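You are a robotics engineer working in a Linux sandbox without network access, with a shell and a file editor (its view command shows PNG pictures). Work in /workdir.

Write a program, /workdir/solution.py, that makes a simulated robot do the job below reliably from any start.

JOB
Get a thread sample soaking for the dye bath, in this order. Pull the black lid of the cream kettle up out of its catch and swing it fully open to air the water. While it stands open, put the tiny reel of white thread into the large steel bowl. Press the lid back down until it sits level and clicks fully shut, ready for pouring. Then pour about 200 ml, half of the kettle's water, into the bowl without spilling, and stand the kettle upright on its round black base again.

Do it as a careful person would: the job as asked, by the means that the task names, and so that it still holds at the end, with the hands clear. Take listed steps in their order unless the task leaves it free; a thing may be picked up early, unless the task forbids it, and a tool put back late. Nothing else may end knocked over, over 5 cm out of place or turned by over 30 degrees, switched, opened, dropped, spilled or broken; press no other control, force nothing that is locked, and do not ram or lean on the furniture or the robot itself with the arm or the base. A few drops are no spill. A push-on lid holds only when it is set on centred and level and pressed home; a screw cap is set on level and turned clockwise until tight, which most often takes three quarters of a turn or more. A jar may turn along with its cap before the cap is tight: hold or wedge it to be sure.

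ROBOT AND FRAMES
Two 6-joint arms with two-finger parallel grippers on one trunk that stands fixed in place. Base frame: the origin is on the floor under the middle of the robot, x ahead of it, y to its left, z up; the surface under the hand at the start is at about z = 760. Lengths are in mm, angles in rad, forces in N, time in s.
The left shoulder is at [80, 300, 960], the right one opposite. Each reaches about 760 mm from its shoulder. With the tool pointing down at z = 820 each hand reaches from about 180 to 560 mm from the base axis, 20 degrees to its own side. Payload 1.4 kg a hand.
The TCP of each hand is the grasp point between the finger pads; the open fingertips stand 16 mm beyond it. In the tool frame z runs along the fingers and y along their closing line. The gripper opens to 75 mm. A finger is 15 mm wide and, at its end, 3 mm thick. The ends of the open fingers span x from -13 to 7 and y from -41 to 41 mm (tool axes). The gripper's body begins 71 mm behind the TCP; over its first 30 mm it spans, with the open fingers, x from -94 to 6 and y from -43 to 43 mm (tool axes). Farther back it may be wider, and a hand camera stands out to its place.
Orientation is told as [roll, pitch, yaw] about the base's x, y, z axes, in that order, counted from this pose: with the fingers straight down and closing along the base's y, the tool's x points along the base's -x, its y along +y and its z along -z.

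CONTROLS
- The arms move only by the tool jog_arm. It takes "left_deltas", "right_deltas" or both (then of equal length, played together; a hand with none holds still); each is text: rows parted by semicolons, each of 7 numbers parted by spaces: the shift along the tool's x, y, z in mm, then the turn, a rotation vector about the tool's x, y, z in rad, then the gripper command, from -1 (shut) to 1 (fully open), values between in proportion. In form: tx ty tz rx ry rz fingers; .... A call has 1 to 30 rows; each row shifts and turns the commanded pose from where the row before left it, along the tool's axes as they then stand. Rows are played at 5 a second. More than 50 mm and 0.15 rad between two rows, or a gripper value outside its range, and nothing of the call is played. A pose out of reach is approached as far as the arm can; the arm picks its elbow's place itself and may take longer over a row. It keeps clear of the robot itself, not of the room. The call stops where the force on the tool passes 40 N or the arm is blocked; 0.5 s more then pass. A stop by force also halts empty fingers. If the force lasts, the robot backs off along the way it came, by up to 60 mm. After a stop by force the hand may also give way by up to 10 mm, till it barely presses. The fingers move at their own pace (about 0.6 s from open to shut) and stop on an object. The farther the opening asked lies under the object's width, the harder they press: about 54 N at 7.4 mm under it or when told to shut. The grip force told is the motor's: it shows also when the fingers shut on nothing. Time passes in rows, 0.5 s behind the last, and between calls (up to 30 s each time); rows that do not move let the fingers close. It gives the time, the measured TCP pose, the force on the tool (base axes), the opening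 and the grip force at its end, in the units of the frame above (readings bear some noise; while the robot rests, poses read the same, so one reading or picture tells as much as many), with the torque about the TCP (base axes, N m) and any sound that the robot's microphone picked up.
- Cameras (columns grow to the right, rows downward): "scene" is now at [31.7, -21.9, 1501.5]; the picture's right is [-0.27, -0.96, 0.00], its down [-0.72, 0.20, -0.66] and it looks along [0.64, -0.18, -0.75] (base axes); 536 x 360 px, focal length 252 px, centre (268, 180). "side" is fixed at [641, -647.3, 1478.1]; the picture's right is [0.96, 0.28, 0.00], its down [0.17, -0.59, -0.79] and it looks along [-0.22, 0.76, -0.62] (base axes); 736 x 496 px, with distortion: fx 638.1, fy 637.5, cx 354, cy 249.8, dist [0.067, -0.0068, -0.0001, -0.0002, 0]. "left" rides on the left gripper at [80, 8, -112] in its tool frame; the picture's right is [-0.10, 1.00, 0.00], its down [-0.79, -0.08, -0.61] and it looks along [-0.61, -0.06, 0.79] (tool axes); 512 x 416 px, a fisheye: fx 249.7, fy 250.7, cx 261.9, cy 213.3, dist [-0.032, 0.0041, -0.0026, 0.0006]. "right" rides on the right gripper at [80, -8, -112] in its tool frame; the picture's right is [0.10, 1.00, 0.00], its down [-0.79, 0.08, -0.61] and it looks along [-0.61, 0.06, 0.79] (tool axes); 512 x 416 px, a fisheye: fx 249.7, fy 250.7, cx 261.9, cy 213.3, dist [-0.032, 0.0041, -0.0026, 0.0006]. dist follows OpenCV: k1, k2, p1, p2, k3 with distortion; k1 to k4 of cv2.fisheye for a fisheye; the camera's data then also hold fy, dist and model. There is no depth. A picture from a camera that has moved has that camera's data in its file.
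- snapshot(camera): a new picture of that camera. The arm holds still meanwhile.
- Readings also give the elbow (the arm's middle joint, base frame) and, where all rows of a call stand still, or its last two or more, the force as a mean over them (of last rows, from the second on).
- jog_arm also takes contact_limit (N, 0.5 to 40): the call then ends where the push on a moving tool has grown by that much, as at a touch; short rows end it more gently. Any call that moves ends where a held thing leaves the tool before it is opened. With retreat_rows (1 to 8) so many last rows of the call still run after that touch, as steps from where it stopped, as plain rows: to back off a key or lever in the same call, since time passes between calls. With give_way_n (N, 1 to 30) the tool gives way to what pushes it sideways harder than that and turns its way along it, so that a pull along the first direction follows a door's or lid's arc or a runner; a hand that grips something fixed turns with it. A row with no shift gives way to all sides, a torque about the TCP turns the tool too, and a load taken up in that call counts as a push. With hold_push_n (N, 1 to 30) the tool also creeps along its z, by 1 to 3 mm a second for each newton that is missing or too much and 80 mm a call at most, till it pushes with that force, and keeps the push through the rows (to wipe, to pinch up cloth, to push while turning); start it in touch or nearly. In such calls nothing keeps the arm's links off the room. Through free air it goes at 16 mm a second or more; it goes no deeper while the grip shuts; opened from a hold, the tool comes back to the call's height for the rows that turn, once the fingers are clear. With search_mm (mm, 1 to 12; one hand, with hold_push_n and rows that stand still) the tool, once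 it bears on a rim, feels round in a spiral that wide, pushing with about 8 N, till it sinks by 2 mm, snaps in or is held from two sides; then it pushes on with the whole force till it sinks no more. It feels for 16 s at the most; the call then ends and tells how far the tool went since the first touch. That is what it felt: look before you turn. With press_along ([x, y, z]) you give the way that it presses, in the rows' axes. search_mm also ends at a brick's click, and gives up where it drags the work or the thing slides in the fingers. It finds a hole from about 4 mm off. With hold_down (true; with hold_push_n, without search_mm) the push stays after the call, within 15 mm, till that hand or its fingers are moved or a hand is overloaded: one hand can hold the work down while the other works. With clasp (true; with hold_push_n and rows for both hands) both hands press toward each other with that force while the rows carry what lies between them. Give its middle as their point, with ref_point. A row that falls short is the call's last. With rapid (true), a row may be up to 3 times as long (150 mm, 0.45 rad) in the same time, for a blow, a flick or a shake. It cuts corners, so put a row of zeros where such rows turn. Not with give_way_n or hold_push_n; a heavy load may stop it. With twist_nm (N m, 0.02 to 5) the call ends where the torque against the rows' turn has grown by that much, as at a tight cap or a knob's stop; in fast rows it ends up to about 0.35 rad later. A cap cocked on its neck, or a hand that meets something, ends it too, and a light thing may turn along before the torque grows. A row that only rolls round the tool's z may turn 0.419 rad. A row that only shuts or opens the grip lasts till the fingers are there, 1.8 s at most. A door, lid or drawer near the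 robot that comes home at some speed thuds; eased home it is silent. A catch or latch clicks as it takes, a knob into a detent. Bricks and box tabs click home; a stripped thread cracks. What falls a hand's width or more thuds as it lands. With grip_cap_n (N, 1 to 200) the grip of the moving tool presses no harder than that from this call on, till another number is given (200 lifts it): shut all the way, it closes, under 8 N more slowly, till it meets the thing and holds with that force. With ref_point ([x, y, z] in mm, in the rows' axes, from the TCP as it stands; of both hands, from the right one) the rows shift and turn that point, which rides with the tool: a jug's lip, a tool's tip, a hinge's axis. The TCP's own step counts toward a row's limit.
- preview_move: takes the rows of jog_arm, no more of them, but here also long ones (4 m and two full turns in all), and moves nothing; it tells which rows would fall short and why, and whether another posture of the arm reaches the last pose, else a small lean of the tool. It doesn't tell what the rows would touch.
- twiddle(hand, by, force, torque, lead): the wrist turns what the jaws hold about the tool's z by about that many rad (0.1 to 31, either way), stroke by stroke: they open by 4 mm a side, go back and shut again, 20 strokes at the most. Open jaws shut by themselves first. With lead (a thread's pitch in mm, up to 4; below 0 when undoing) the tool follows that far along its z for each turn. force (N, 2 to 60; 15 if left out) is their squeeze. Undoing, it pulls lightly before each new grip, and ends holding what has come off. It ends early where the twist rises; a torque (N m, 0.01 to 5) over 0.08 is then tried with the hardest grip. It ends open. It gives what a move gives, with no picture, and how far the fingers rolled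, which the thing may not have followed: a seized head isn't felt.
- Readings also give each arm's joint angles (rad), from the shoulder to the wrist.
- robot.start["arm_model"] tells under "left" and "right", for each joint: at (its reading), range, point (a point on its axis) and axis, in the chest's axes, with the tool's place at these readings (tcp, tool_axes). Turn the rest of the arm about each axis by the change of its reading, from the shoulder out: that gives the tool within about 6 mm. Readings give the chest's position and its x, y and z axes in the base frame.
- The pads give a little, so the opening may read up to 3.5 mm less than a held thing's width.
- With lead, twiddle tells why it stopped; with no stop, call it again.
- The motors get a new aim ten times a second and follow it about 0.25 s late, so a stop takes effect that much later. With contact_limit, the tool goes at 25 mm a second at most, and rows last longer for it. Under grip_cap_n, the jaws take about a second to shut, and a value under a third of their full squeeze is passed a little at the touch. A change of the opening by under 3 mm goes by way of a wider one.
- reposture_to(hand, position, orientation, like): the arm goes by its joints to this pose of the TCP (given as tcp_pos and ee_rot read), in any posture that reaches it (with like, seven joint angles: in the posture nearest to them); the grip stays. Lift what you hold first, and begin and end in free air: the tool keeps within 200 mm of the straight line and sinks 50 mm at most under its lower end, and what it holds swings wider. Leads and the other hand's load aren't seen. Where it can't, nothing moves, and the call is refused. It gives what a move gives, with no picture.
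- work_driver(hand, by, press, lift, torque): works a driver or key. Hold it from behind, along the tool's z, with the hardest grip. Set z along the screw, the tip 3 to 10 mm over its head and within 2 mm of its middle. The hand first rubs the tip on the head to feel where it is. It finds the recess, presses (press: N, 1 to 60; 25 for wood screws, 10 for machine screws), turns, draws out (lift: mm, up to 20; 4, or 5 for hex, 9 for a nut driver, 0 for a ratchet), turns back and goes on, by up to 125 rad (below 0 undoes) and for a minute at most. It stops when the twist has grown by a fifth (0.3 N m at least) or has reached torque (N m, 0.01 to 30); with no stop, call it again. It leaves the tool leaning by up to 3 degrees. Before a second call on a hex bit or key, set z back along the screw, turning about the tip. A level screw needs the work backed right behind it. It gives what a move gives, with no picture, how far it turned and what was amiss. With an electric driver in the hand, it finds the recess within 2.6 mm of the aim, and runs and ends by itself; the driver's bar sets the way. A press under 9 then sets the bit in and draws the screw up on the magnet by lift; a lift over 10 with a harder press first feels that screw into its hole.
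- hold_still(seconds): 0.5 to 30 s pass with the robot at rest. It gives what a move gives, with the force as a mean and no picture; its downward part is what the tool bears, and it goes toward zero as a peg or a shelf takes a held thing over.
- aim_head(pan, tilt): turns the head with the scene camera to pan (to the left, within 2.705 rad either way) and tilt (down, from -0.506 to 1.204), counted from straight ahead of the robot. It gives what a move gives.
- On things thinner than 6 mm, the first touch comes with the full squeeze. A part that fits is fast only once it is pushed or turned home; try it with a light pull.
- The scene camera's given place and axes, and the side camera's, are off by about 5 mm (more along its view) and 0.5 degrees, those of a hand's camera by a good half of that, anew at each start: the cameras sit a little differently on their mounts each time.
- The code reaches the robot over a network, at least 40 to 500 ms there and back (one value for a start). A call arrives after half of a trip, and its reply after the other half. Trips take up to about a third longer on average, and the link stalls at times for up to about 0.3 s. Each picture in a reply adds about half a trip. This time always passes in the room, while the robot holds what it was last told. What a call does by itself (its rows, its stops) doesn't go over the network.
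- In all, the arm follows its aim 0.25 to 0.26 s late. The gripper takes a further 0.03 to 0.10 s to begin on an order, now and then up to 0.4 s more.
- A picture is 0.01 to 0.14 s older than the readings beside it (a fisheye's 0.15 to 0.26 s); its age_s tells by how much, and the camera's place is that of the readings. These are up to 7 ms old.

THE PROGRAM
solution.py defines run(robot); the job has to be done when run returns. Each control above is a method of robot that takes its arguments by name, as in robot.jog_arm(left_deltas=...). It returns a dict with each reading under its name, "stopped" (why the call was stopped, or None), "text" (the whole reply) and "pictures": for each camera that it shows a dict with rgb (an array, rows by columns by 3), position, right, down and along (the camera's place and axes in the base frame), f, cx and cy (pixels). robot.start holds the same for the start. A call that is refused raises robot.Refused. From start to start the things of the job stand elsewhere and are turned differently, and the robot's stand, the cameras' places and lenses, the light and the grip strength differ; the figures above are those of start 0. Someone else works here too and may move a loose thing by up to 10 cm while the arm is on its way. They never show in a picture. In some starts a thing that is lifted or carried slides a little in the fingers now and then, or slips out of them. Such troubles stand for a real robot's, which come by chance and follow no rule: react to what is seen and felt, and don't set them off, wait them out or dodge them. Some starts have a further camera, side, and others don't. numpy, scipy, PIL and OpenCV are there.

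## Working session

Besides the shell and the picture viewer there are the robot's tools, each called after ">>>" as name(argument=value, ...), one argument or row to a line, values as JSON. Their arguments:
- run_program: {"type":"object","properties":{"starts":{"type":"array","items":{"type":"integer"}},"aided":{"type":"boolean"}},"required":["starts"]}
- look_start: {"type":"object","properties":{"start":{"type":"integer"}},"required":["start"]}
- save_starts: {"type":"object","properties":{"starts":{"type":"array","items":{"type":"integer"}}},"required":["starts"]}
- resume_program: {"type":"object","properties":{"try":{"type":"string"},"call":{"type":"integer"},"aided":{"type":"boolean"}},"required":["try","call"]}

Start 0 reads:
time_s: 0.0
left_tcp_pos: [394.2, 299.6, 890.8]
left_ee_rot: [0.007, 0.01, -0.01]
left_wrist_force: [0.1, -0.4, -0.2]
left_wrist_torque: [0.01, -0.02, -0.04]
left_opening: 74.7
left_grasp_force: 0.0
left_joint angles: [0.005, 0.459, 0.0, 1.616, 1.077, 1.578, -0.005]
left_elbow: [198.2, 297.6, 1198.4]
right_tcp_pos: [397.5, -299.9, 885.6]
right_ee_rot: [-0.005, -0.004, 0.007]
right_wrist_force: [-0.1, 0.6, -0.2]
right_wrist_torque: [-0.02, 0.02, 0.04]
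right_opening: 75.3
right_grasp_force: 0.1
right_joint angles: [0.003, 0.464, 0.0, 1.628, 1.045, 1.576, -0.005]
right_elbow: [199.3, -299.2, 1197.6]
chest position: [0.1, 0.1, 959.9]
chest axes: [[1.0, 0.0, 0.0], [0.0, 1.0, 0.0], [0.0, 0.0, 1.0]]
head pan, tilt: [-0.276, 0.846]
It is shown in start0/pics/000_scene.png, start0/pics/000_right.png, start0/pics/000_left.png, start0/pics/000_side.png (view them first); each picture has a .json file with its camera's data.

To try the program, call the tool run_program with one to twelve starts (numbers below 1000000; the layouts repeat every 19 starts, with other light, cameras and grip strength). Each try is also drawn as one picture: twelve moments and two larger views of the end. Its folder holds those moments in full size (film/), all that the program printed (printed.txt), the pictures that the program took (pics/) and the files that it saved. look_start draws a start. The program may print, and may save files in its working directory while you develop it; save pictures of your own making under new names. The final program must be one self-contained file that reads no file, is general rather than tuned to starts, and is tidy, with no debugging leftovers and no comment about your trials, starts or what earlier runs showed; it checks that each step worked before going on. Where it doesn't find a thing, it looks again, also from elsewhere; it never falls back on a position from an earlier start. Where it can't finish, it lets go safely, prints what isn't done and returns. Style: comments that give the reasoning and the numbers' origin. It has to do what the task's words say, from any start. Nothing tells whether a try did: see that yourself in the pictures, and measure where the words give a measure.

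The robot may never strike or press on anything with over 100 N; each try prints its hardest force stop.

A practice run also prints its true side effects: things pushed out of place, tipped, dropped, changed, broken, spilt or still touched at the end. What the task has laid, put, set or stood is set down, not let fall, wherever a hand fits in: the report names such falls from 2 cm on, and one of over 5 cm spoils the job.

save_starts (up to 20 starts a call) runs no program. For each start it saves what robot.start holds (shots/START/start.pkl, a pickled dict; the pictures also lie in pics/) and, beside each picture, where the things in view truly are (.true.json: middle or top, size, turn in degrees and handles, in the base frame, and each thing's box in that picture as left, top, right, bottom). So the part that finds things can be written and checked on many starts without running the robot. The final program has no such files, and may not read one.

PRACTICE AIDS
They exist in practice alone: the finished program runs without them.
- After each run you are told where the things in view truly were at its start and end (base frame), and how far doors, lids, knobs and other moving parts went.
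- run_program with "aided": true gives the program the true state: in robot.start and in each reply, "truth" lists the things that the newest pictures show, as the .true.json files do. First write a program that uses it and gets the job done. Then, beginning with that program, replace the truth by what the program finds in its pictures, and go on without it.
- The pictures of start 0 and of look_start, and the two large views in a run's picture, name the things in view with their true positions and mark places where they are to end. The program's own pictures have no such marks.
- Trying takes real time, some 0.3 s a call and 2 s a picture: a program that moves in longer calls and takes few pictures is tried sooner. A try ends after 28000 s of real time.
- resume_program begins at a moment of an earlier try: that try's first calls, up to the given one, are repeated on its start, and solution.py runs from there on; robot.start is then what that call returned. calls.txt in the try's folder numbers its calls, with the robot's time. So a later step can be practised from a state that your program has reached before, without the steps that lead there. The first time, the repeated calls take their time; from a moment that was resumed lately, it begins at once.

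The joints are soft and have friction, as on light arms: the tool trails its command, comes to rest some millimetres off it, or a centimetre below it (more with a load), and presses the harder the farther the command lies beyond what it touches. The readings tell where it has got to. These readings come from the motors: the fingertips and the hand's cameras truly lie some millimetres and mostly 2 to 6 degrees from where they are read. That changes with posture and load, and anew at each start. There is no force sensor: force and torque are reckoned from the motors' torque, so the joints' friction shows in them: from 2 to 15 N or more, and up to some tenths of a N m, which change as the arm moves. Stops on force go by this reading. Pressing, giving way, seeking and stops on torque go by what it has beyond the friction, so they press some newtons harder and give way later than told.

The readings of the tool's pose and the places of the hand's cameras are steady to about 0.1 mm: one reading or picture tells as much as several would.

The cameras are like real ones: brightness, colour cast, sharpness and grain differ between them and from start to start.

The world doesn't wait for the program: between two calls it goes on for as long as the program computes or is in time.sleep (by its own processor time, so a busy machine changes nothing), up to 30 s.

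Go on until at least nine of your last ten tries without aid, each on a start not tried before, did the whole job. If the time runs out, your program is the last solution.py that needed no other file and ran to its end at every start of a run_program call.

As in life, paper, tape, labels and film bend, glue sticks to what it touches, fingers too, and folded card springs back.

```bash
cd /workdir; ls -laR . | head -50; cat start0/pics/*.json; nproc; free -g; python3 -c "import cv2, scipy, numpy, sys; print(cv2.__version__, scipy.__version__, numpy.__version__, sys.version)"; pip list 2>/dev/null
```

```text
.:
total 16
drwxr-xr-x  4 agent agent 4096 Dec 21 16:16 .
drwxr-xr-x 22 root  root  4096 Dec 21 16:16 ..
drwxr-xr-x  2 agent agent 4096 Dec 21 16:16 pics
drwxr-xr-x  3 agent agent 4096 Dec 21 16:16 start0

./pics:
total 8
drwxr-xr-x 2 agent agent 4096 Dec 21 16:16 .
drwxr-xr-x 4 agent agent 4096 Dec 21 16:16 ..

./start0:
total 12
drwxr-xr-x 3 agent agent 4096 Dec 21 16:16 .
drwxr-xr-x 4 agent agent 4096 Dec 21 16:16 ..
drwxr-xr-x 2 agent agent 4096 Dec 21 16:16 pics

./start0/pics:
total 1516
drwxr-xr-x 2 agent agent   4096 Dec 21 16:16 .
drwxr-xr-x 3 agent agent   4096 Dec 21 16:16 ..
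-rw-r--r-- 1 agent agent    270 Jan  1  1970 000_left.json
-rw-r--r-- 1 agent agent 319762 Jan  1  1970 000_left.png
-rw-r--r-- 1 agent agent    273 Jan  1  1970 000_right.json
-rw-r--r-- 1 agent agent 310476 Jan  1  1970 000_right.png
-rw-r--r-- 1 agent agent    195 Jan  1  1970 000_scene.json
-rw-r--r-- 1 agent agent 344071 Jan  1  1970 000_scene.png
-rw-r--r-- 1 agent agent    275 Jan  1  1970 000_side.json
-rw-r--r-- 1 agent agent 543878 Jan  1  1970 000_side.png
{"position": [315.2, 306.6, 1004.4], "right": [0.1073, 0.9942, 0.0053], "down": [0.7928, -0.0888, 0.6031], "along": [0.6, -0.0605, -0.7977], "f": 249.7, "cx": 261.9, "cy": 213.3, "fy": 250.7, "dist": [-0.032, 0.0041, -0.0026, 0.0006], "model": "fisheye", "age_s": 0.238}{"position": [317.5, -307.0, 996.7], "right": [-0.1055, 0.9944, -0.0055], "down": [0.7843, 0.0866, 0.6143], "along": [0.6113, 0.0604, -0.7891], "f": 249.7, "cx": 261.9, "cy": 213.3, "fy": 250.7, "dist": [-0.032, 0.0041, -0.0026, 0.0006], "model": "fisheye", "age_s": 0.198}{"position": [31.7, -21.9, 1501.5], "right": [-0.2716, -0.9624, 0.0], "down": [-0.721, 0.2035, -0.6624], "along": [0.6375, -0.1799, -0.7491], "f": 252.3, "cx": 268.0, "cy": 180.0, "age_s": 0.049}{"position": [641.0, -647.3, 1478.1], "right": [0.9604, 0.2788, 0.0], "down": [0.1717, -0.5915, -0.7879], "along": [-0.2196, 0.7566, -0.6159], "f": 638.1, "cx": 354.0, "cy": 249.8, "fy": 637.5, "dist": [0.067, -0.0068, -0.0001, -0.0002, 0], "model": "radial", "age_s": 0.083}2
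               total        used        free      shared  buff/cache   available
Mem:               3           0           3           0           0           3
Swap:              0           0           0
4.12.0 1.16.1 2.3.5 3.13.15 (main, Aug  5 2026, 12:25:43) [GCC 15.3.0]
```

View /workdir/start0/pics/000_scene.png

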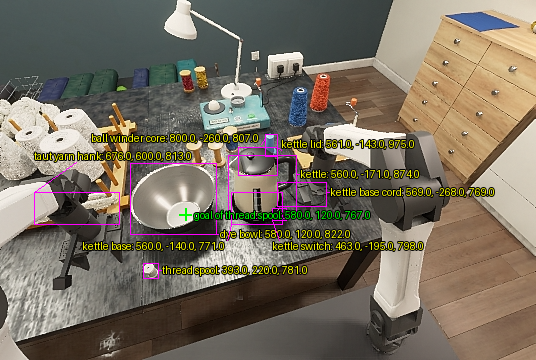

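View /workdir/start0/pics/000_side.png

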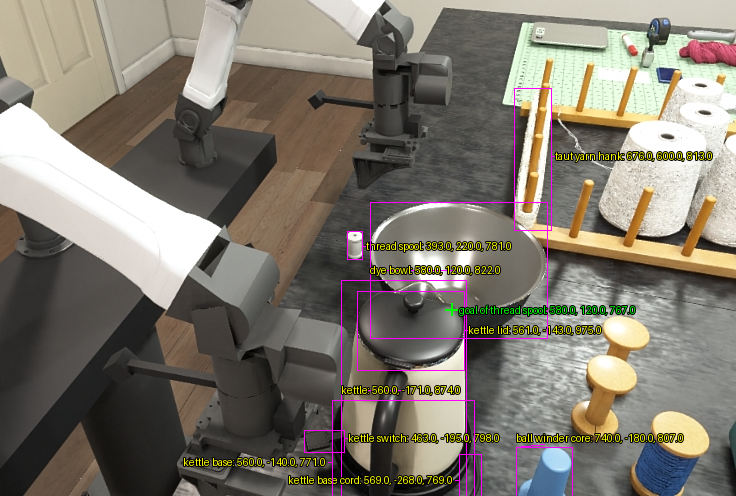

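View /workdir/start0/pics/000_right.png

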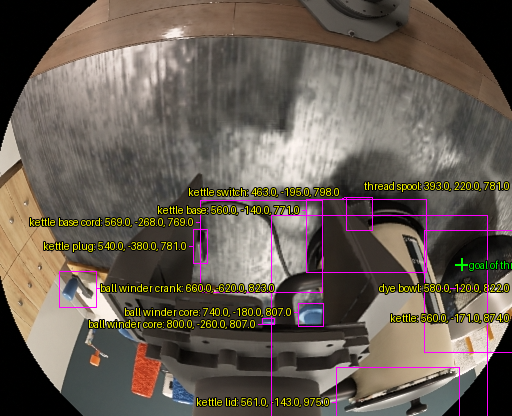

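View /workdir/start0/pics/000_left.png

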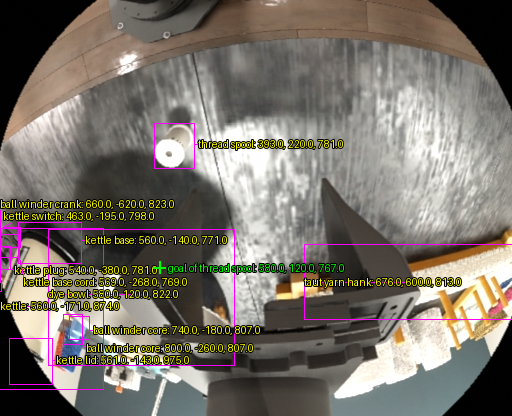

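>>> save_starts(
  starts=[0,1,2,3,4,5,6,7,8,9,10,11,12,13,14,15,16,17,18],
)

```text
shots/0: start.pkl, pics/000_scene.true.json, pics/000_right.true.json, pics/000_left.true.json, pics/000_side.true.json
shots/1: start.pkl, pics/000_scene.true.json, pics/000_right.true.json, pics/000_left.true.json, pics/000_side.true.json
shots/2: start.pkl, pics/000_scene.true.json, pics/000_right.true.json, pics/000_left.true.json, pics/000_side.true.json
shots/3: start.pkl, pics/000_scene.true.json, pics/000_right.true.json, pics/000_left.true.json, pics/000_side.true.json
shots/4: start.pkl, pics/000_scene.true.json, pics/000_right.true.json, pics/000_left.true.json, pics/000_side.true.json
shots/5: start.pkl, pics/000_scene.true.json, pics/000_right.true.json, pics/000_left.true.json, pics/000_side.true.json
shots/6: start.pkl, pics/000_scene.true.json, pics/000_right.true.json, pics/000_left.true.json, pics/000_side.true.json
shots/7: start.pkl, pics/000_scene.true.json, pics/000_right.true.json, pics/000_left.true.json, pics/000_side.true.json
shots/8: start.pkl, pics/000_scene.true.json, pics/000_right.true.json, pics/000_left.true.json, pics/000_side.true.json
shots/9: start.pkl, pics/000_scene.true.json, pics/000_right.true.json, pics/000_left.true.json, pics/000_side.true.json
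shots/10: start.pkl, pics/000_scene.true.json, pics/000_right.true.json, pics/000_left.true.json, pics/000_side.true.json
shots/11: start.pkl, pics/000_scene.true.json, pics/000_right.true.json, pics/000_left.true.json, pics/000_side.true.json
shots/12: start.pkl, pics/000_scene.true.json, pics/000_right.true.json, pics/000_left.true.json, pics/000_side.true.json
shots/13: start.pkl, pics/000_scene.true.json, pics/000_right.true.json, pics/000_left.true.json, pics/000_side.true.json
shots/14: start.pkl, pics/000_scene.true.json, pics/000_right.true.json, pics/000_left.true.json, pics/000_side.true.json
shots/15: start.pkl, pics/000_scene.true.json, pics/000_right.true.json, pics/000_left.true.json, pics/000_side.true.json
shots/16: start.pkl, pics/000_scene.true.json, pics/000_right.true.json, pics/000_left.true.json, pics/000_side.true.json
shots/17: start.pkl, pics/000_scene.true.json, pics/000_right.true.json, pics/000_left.true.json, pics/000_side.true.json
shots/18: start.pkl, pics/000_scene.true.json, pics/000_right.true.json, pics/000_left.true.json, pics/000_side.true.json
```

```bash
cd /workdir; ls shots/0 shots/0/pics; cat shots/0/pics/000_scene.true.json; echo; cat shots/0/pics/000_side.true.json; python3 -c "
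import pickle
d=pickle.load(open('shots/0/start.pkl','rb'))
for k,v in d.items():
    if k=='pictures':
        for c,p in v.items(): print(c,{a:(b.shape if a=='rgb' else b) for a,b in p.items()})
    else: print(k,repr(v))
"
```

```text
shots/0:
pics
start.pkl

shots/0/pics:
000_left.json
000_left.png
000_left.true.json
000_right.json
000_right.png
000_right.true.json
000_scene.json
000_scene.png
000_scene.true.json
000_side.json
000_side.png
000_side.true.json
{"time_s": 0.0, "things": [{"name": "kettle lid", "centre": [561.0, -143.0, 975.0], "handles": [[560.0, -127.0, 998.0]], "moves": "turns", "axis": [1.0, 0.0, 0.0], "pivot": [560.0, -202.0, 975.0], "now": -0.0, "shut_open": [0.0, 82.0], "box": [238, 147, 277, 175]}, {"name": "thread spool", "centre": [393.0, 220.0, 781.0], "size": [28.0, 28.0, 43.0], "yaw": -48.0, "tilt": 0, "foot_top_z": [760.0, 803.0], "box": [143, 263, 158, 278]}, {"name": "dye bowl", "centre": [580.0, 120.0, 822.0], "size": [260.0, 256.0, 125.0], "yaw": -90.0, "tilt": 0, "foot_top_z": [760.0, 885.0], "box": [130, 163, 216, 234]}, {"name": "kettle", "centre": [560.0, -171.0, 874.0], "size": [219.0, 156.0, 196.0], "yaw": -90.0, "tilt": 0, "foot_top_z": [776.0, 972.0], "handles": [[560.0, -265.0, 889.0]], "box": [228, 155, 296, 218]}, {"name": "kettle switch", "centre": [463.0, -195.0, 798.0], "handles": [[459.0, -198.0, 802.0]], "moves": "turns", "axis": [0.5, -0.87, 0.0], "pivot": [497.0, -176.0, 798.0], "now": 0.0, "shut_open": [0.0, 14.0], "box": [272, 208, 286, 220]}, {"name": "kettle plug", "centre": [540.0, -380.0, 781.0], "size": [36.0, 40.0, 43.0], "yaw": -90.0, "tilt": 0, "foot_top_z": [760.0, 803.0]}, {"name": "kettle base cord", "centre": [569.0, -268.0, 769.0], "corners": [[664.0, -174.0, 763.0], [655.0, -140.0, 768.0], [478.0, -349.0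, 782.0], [510.0, -380.0, 793.0]], "top_z": 793.0, "box": [277, 182, 326, 206]}, {"name": "kettle base", "centre": [560.0, -140.0, 771.0], "size": [179.0, 179.0, 23.0], "yaw": -90.0, "tilt": 0, "foot_top_z": [760.0, 783.0], "box": [231, 192, 282, 224]}, {"name": "ball winder core", "centre": [740.0, -180.0, 807.0], "size": [58.0, 58.0, 95.0], "yaw": -90.0, "tilt": 0, "foot_top_z": [760.0, 855.0]}, {"name": "ball winder core", "centre": [800.0, -260.0, 807.0], "size": [58.0, 58.0, 95.0], "yaw": -90.0, "tilt": 0, "foot_top_z": [760.0, 855.0], "box": [265, 134, 277, 156]}, {"name": "ball winder crank", "centre": [660.0, -620.0, 823.0], "handles": [[645.0, -620.0, 838.0]], "moves": "turns", "axis": [0.0, 0.0, -1.0], "pivot": [695.0, -620.0, 802.0], "now": 0.0, "shut_open": [0.0, 360.0]}, {"name": "taut yarn hank", "centre": [676.0, 600.0, 813.0], "size": [550.0, 46.0, 46.0], "yaw": -90.0, "tilt": 0, "foot_top_z": [790.0, 836.0], "box": [34, 192, 119, 224]}]}
{"time_s": 0.0, "things": [{"name": "kettle lid", "centre": [561.0, -143.0, 975.0], "handles": [[560.0, -127.0, 998.0]], "moves": "turns", "axis": [1.0, 0.0, 0.0], "pivot": [560.0, -202.0, 975.0], "now": -0.0, "shut_open": [0.0, 82.0], "box": [357, 291, 464, 370]}, {"name": "thread spool", "centre": [393.0, 220.0, 781.0], "size": [28.0, 28.0, 43.0], "yaw": -48.0, "tilt": 0, "foot_top_z": [760.0, 803.0], "box": [347, 231, 362, 259]}, {"name": "dye bowl", "centre": [580.0, 120.0, 822.0], "size": [260.0, 256.0, 125.0], "yaw": -90.0, "tilt": 0, "foot_top_z": [760.0, 885.0], "box": [370, 202, 547, 338]}, {"name": "kettle", "centre": [560.0, -171.0, 874.0], "size": [219.0, 156.0, 196.0], "yaw": -90.0, "tilt": 0, "foot_top_z": [776.0, 972.0], "handles": [[560.0, -265.0, 889.0]], "box": [341, 280, 466, 504]}, {"name": "kettle switch",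 "centre": [463.0, -195.0, 798.0], "handles": [[459.0, -198.0, 802.0]], "moves": "turns", "axis": [0.5, -0.87, 0.0], "pivot": [497.0, -176.0, 798.0], "now": 0.0, "shut_open": [0.0, 14.0], "box": [304, 430, 344, 452]}, {"name": "kettle plug", "centre": [540.0, -380.0, 781.0], "size": [36.0, 40.0, 43.0], "yaw": -90.0, "tilt": 0, "foot_top_z": [760.0, 803.0]}, {"name": "kettle base cord", "centre": [569.0, -268.0, 769.0], "corners": [[664.0, -174.0, 763.0], [655.0, -140.0, 768.0], [478.0, -349.0, 782.0], [510.0, -380.0, 793.0]], "top_z": 793.0, "box": [459, 454, 481, 508]}, {"name": "kettle base", "centre": [560.0, -140.0, 771.0], "size": [179.0, 179.0, 23.0], "yaw": -90.0, "tilt": 0, "foot_top_z": [760.0, 783.0], "box": [332, 400, 474, 505]}, {"name": "ball winder core", "centre": [740.0, -180.0, 807.0], "size": [58.0, 58.0, 95.0], "yaw": -90.0, "tilt": 0, "foot_top_z": [760.0, 855.0], "box": [516, 447, 572, 509]}, {"name": "ball winder core", "centre": [800.0, -260.0, 807.0], "size": [58.0, 58.0, 95.0], "yaw": -90.0, "tilt": 0, "foot_top_z": [760.0, 855.0]}, {"name": "ball winder crank", "centre": [660.0, -620.0, 823.0], "handles": [[645.0, -620.0, 838.0]], "moves": "turns", "axis": [0.0, 0.0, -1.0], "pivot": [695.0, -620.0, 802.0], "now": 0.0, "shut_open": [0.0, 360.0]}, {"name": "taut yarn hank", "centre": [676.0, 600.0, 813.0], "size": [550.0, 46.0, 46.0], "yaw": -90.0, "tilt": 0, "foot_top_z": [790.0, 836.0], "box": [514, 88, 551, 230]}]}stopped None
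text 'time_s: 0.0\nleft_tcp_pos: [394.2, 299.6, 890.8]\nleft_ee_rot: [0.007, 0.01, -0.01]\nleft_wrist_force: [0.1, -0.4, -0.2]\nleft_wrist_torque: [0.01, -0.02, -0.04]\nleft_opening: 74.7\nleft_grasp_force: 0.0\nleft_joint angles: [0.005, 0.459, 0.0, 1.616, 1.077, 1.578, -0.005]\nleft_elbow: [198.2, 297.6, 1198.4]\nright_tcp_pos: [397.5, -299.9, 885.6]\nright_ee_rot: [-0.005, -0.004, 0.007]\nright_wrist_force: [-0.1, 0.6, -0.2]\nright_wrist_torque: [-0.02, 0.02, 0.04]\nright_opening: 75.3\nright_grasp_force: 0.1\nright_joint angles: [0.003, 0.464, 0.0, 1.628, 1.045, 1.576, -0.005]\nright_elbow: [199.3, -299.2, 1197.6]\nchest position: [0.1, 0.1, 959.9]\nchest axes: [[1.0, 0.0, 0.0], [0.0, 1.0, 0.0], [0.0, 0.0, 1.0]]\nhead pan, tilt: [-0.276, 0.846]'
time_s 0.0
left_tcp_pos [394.2, 299.6, 890.8]
left_ee_rot [0.007, 0.01, -0.01]
left_wrist_force [0.1, -0.4, -0.2]
left_wrist_torque [0.01, -0.02, -0.04]
left_opening 74.7
left_grasp_force 0.0
left_joint angles [0.005, 0.459, 0.0, 1.616, 1.077, 1.578, -0.005]
left_elbow [198.2, 297.6, 1198.4]
right_tcp_pos [397.5, -299.9, 885.6]
right_ee_rot [-0.005, -0.004, 0.007]
right_wrist_force [-0.1, 0.6, -0.2]
right_wrist_torque [-0.02, 0.02, 0.04]
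right_opening 75.3
right_grasp_force 0.1
right_joint angles [0.003, 0.464, 0.0, 1.628, 1.045, 1.576, -0.005]
right_elbow [199.3, -299.2, 1197.6]
chest position [0.1, 0.1, 959.9]
chest axes [[1.0, 0.0, 0.0], [0.0, 1.0, 0.0], [0.0, 0.0, 1.0]]
head pan, tilt [-0.276, 0.846]
scene {'position': array([  31.7,  -21.9, 1501.5]), 'right': array([-0.2716, -0.9624,  0.    ]), 'down': array([-0.721 ,  0.2035, -0.6624]), 'along': array([ 0.6375, -0.1799, -0.7491]), 'f': 252.3, 'cx': 268.0, 'cy': 180.0, 'age_s': 0.049, 'rgb': (360, 536, 3)}
right {'position': array([ 317.5, -307. ,  996.7]), 'right': array([-0.1055,  0.9944, -0.0055]), 'down': array([0.7843, 0.0866, 0.6143]), 'along': array([ 0.6113,  0.0604, -0.7891]), 'f': 249.7, 'cx': 261.9, 'cy': 213.3, 'fy': 250.7, 'dist': array([-0.032 ,  0.0041, -0.0026,  0.0006]), 'model': 'fisheye', 'age_s': 0.198, 'rgb': (416, 512, 3)}
left {'position': array([ 315.2,  306.6, 1004.4]), 'right': array([0.1073, 0.9942, 0.0053]), 'down': array([ 0.7928, -0.0888,  0.6031]), 'along': array([ 0.6   , -0.0605, -0.7977]), 'f': 249.7, 'cx': 261.9, 'cy': 213.3, 'fy': 250.7, 'dist': array([-0.032 ,  0.0041, -0.0026,  0.0006]), 'model': 'fisheye', 'age_s': 0.238, 'rgb': (416, 512, 3)}
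side {'position': array([ 641. , -647.3, 1478.1]), 'right': array([0.9604, 0.2788, 0.    ]), 'down': array([ 0.1717, -0.5915, -0.7879]), 'along': array([-0.2196,  0.7566, -0.6159]), 'f': 638.1, 'cx': 354.0, 'cy': 249.8, 'fy': 637.5, 'dist': array([ 0.067 , -0.0068, -0.0001, -0.0002,  0.    ]), 'model': 'radial', 'age_s': 0.083, 'rgb': (496, 736, 3)}
arm_model {'left': {'at': [0.00524, 0.45989, 0.0, 1.61565, 1.07687, 1.57795, -0.00471], 'range': [[-2.58309, 3.01942], [-1.53589, 2.05949], [0.0, 0.0], [0.03491, 3.05433], [-1.53589, 1.53589], [0.03491, 3.10669], [-2.05949, 2.05949]], 'point': [[60.0, 300.0, -40.9], [80.0, 299.9, 0.0], [80.0, 299.9, 0.0], [197.2, 299.3, 236.6], [440.6, 298.0, 170.6], [479.3, 297.8, 96.2], [439.5, 298.3, 61.3]], 'axis': [[0.0, 0.0, -1.0], [0.0052, 1.0, 0.0], [0.0, 0.0, 0.0], [0.0052, 1.0, 0.0], [0.0052, 1.0, 0.0], [0.9999, -0.0052, -0.0107], [0.0107, -0.0072, 0.9999]], 'slides': [False, False, False, False, False, False, False], 'tcp': [394.1, 299.7, -69.2], 'tool_axes': [[-0.9999, 0.01, 0.0107], [0.0101, 0.9999, 0.0071], [-0.0107, 0.0072, -0.9999]]}, 'right': {'at': [0.00297, 0.46461, 0.0, 1.62804, 1.04545, 1.57516, -0.00454], 'range': [[-2.58309, 3.01942], [-1.53589, 2.05949], [0.0, 0.0], [0.03491, 3.05433], [-1.53589, 1.53589], [0.03491, 3.10669], [-2.05949, 2.05949]], 'point': [[60.0, -300.0, -40.9], [80.0, -299.9, 0.0], [80.0, -299.9, 0.0], [198.3, -299.6, 236.0], [440.6, -298.8, 165.9], [480.3, -298.7, 92.0], [441.0, -299.0, 56.6]], 'axis': [[0.0, 0.0, 1.0], [-0.003, 1.0, 0.0], [0.0, 0.0, 0.0], [-0.003, 1.0, 0.0], [-0.003, 1.0, 0.0], [-1.0, -0.003, -0.0034], [0.0034, -0.0044, -1.0]], 'slides': [False, False, False, False, False, False, False], 'tcp': [397.4, -299.9, -74.6], 'tool_axes': [[-1.0, -0.0075, -0.0034], [-0.0075, 1.0, -0.0044],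 [0.0034, -0.0044, -1.0]]}}
```

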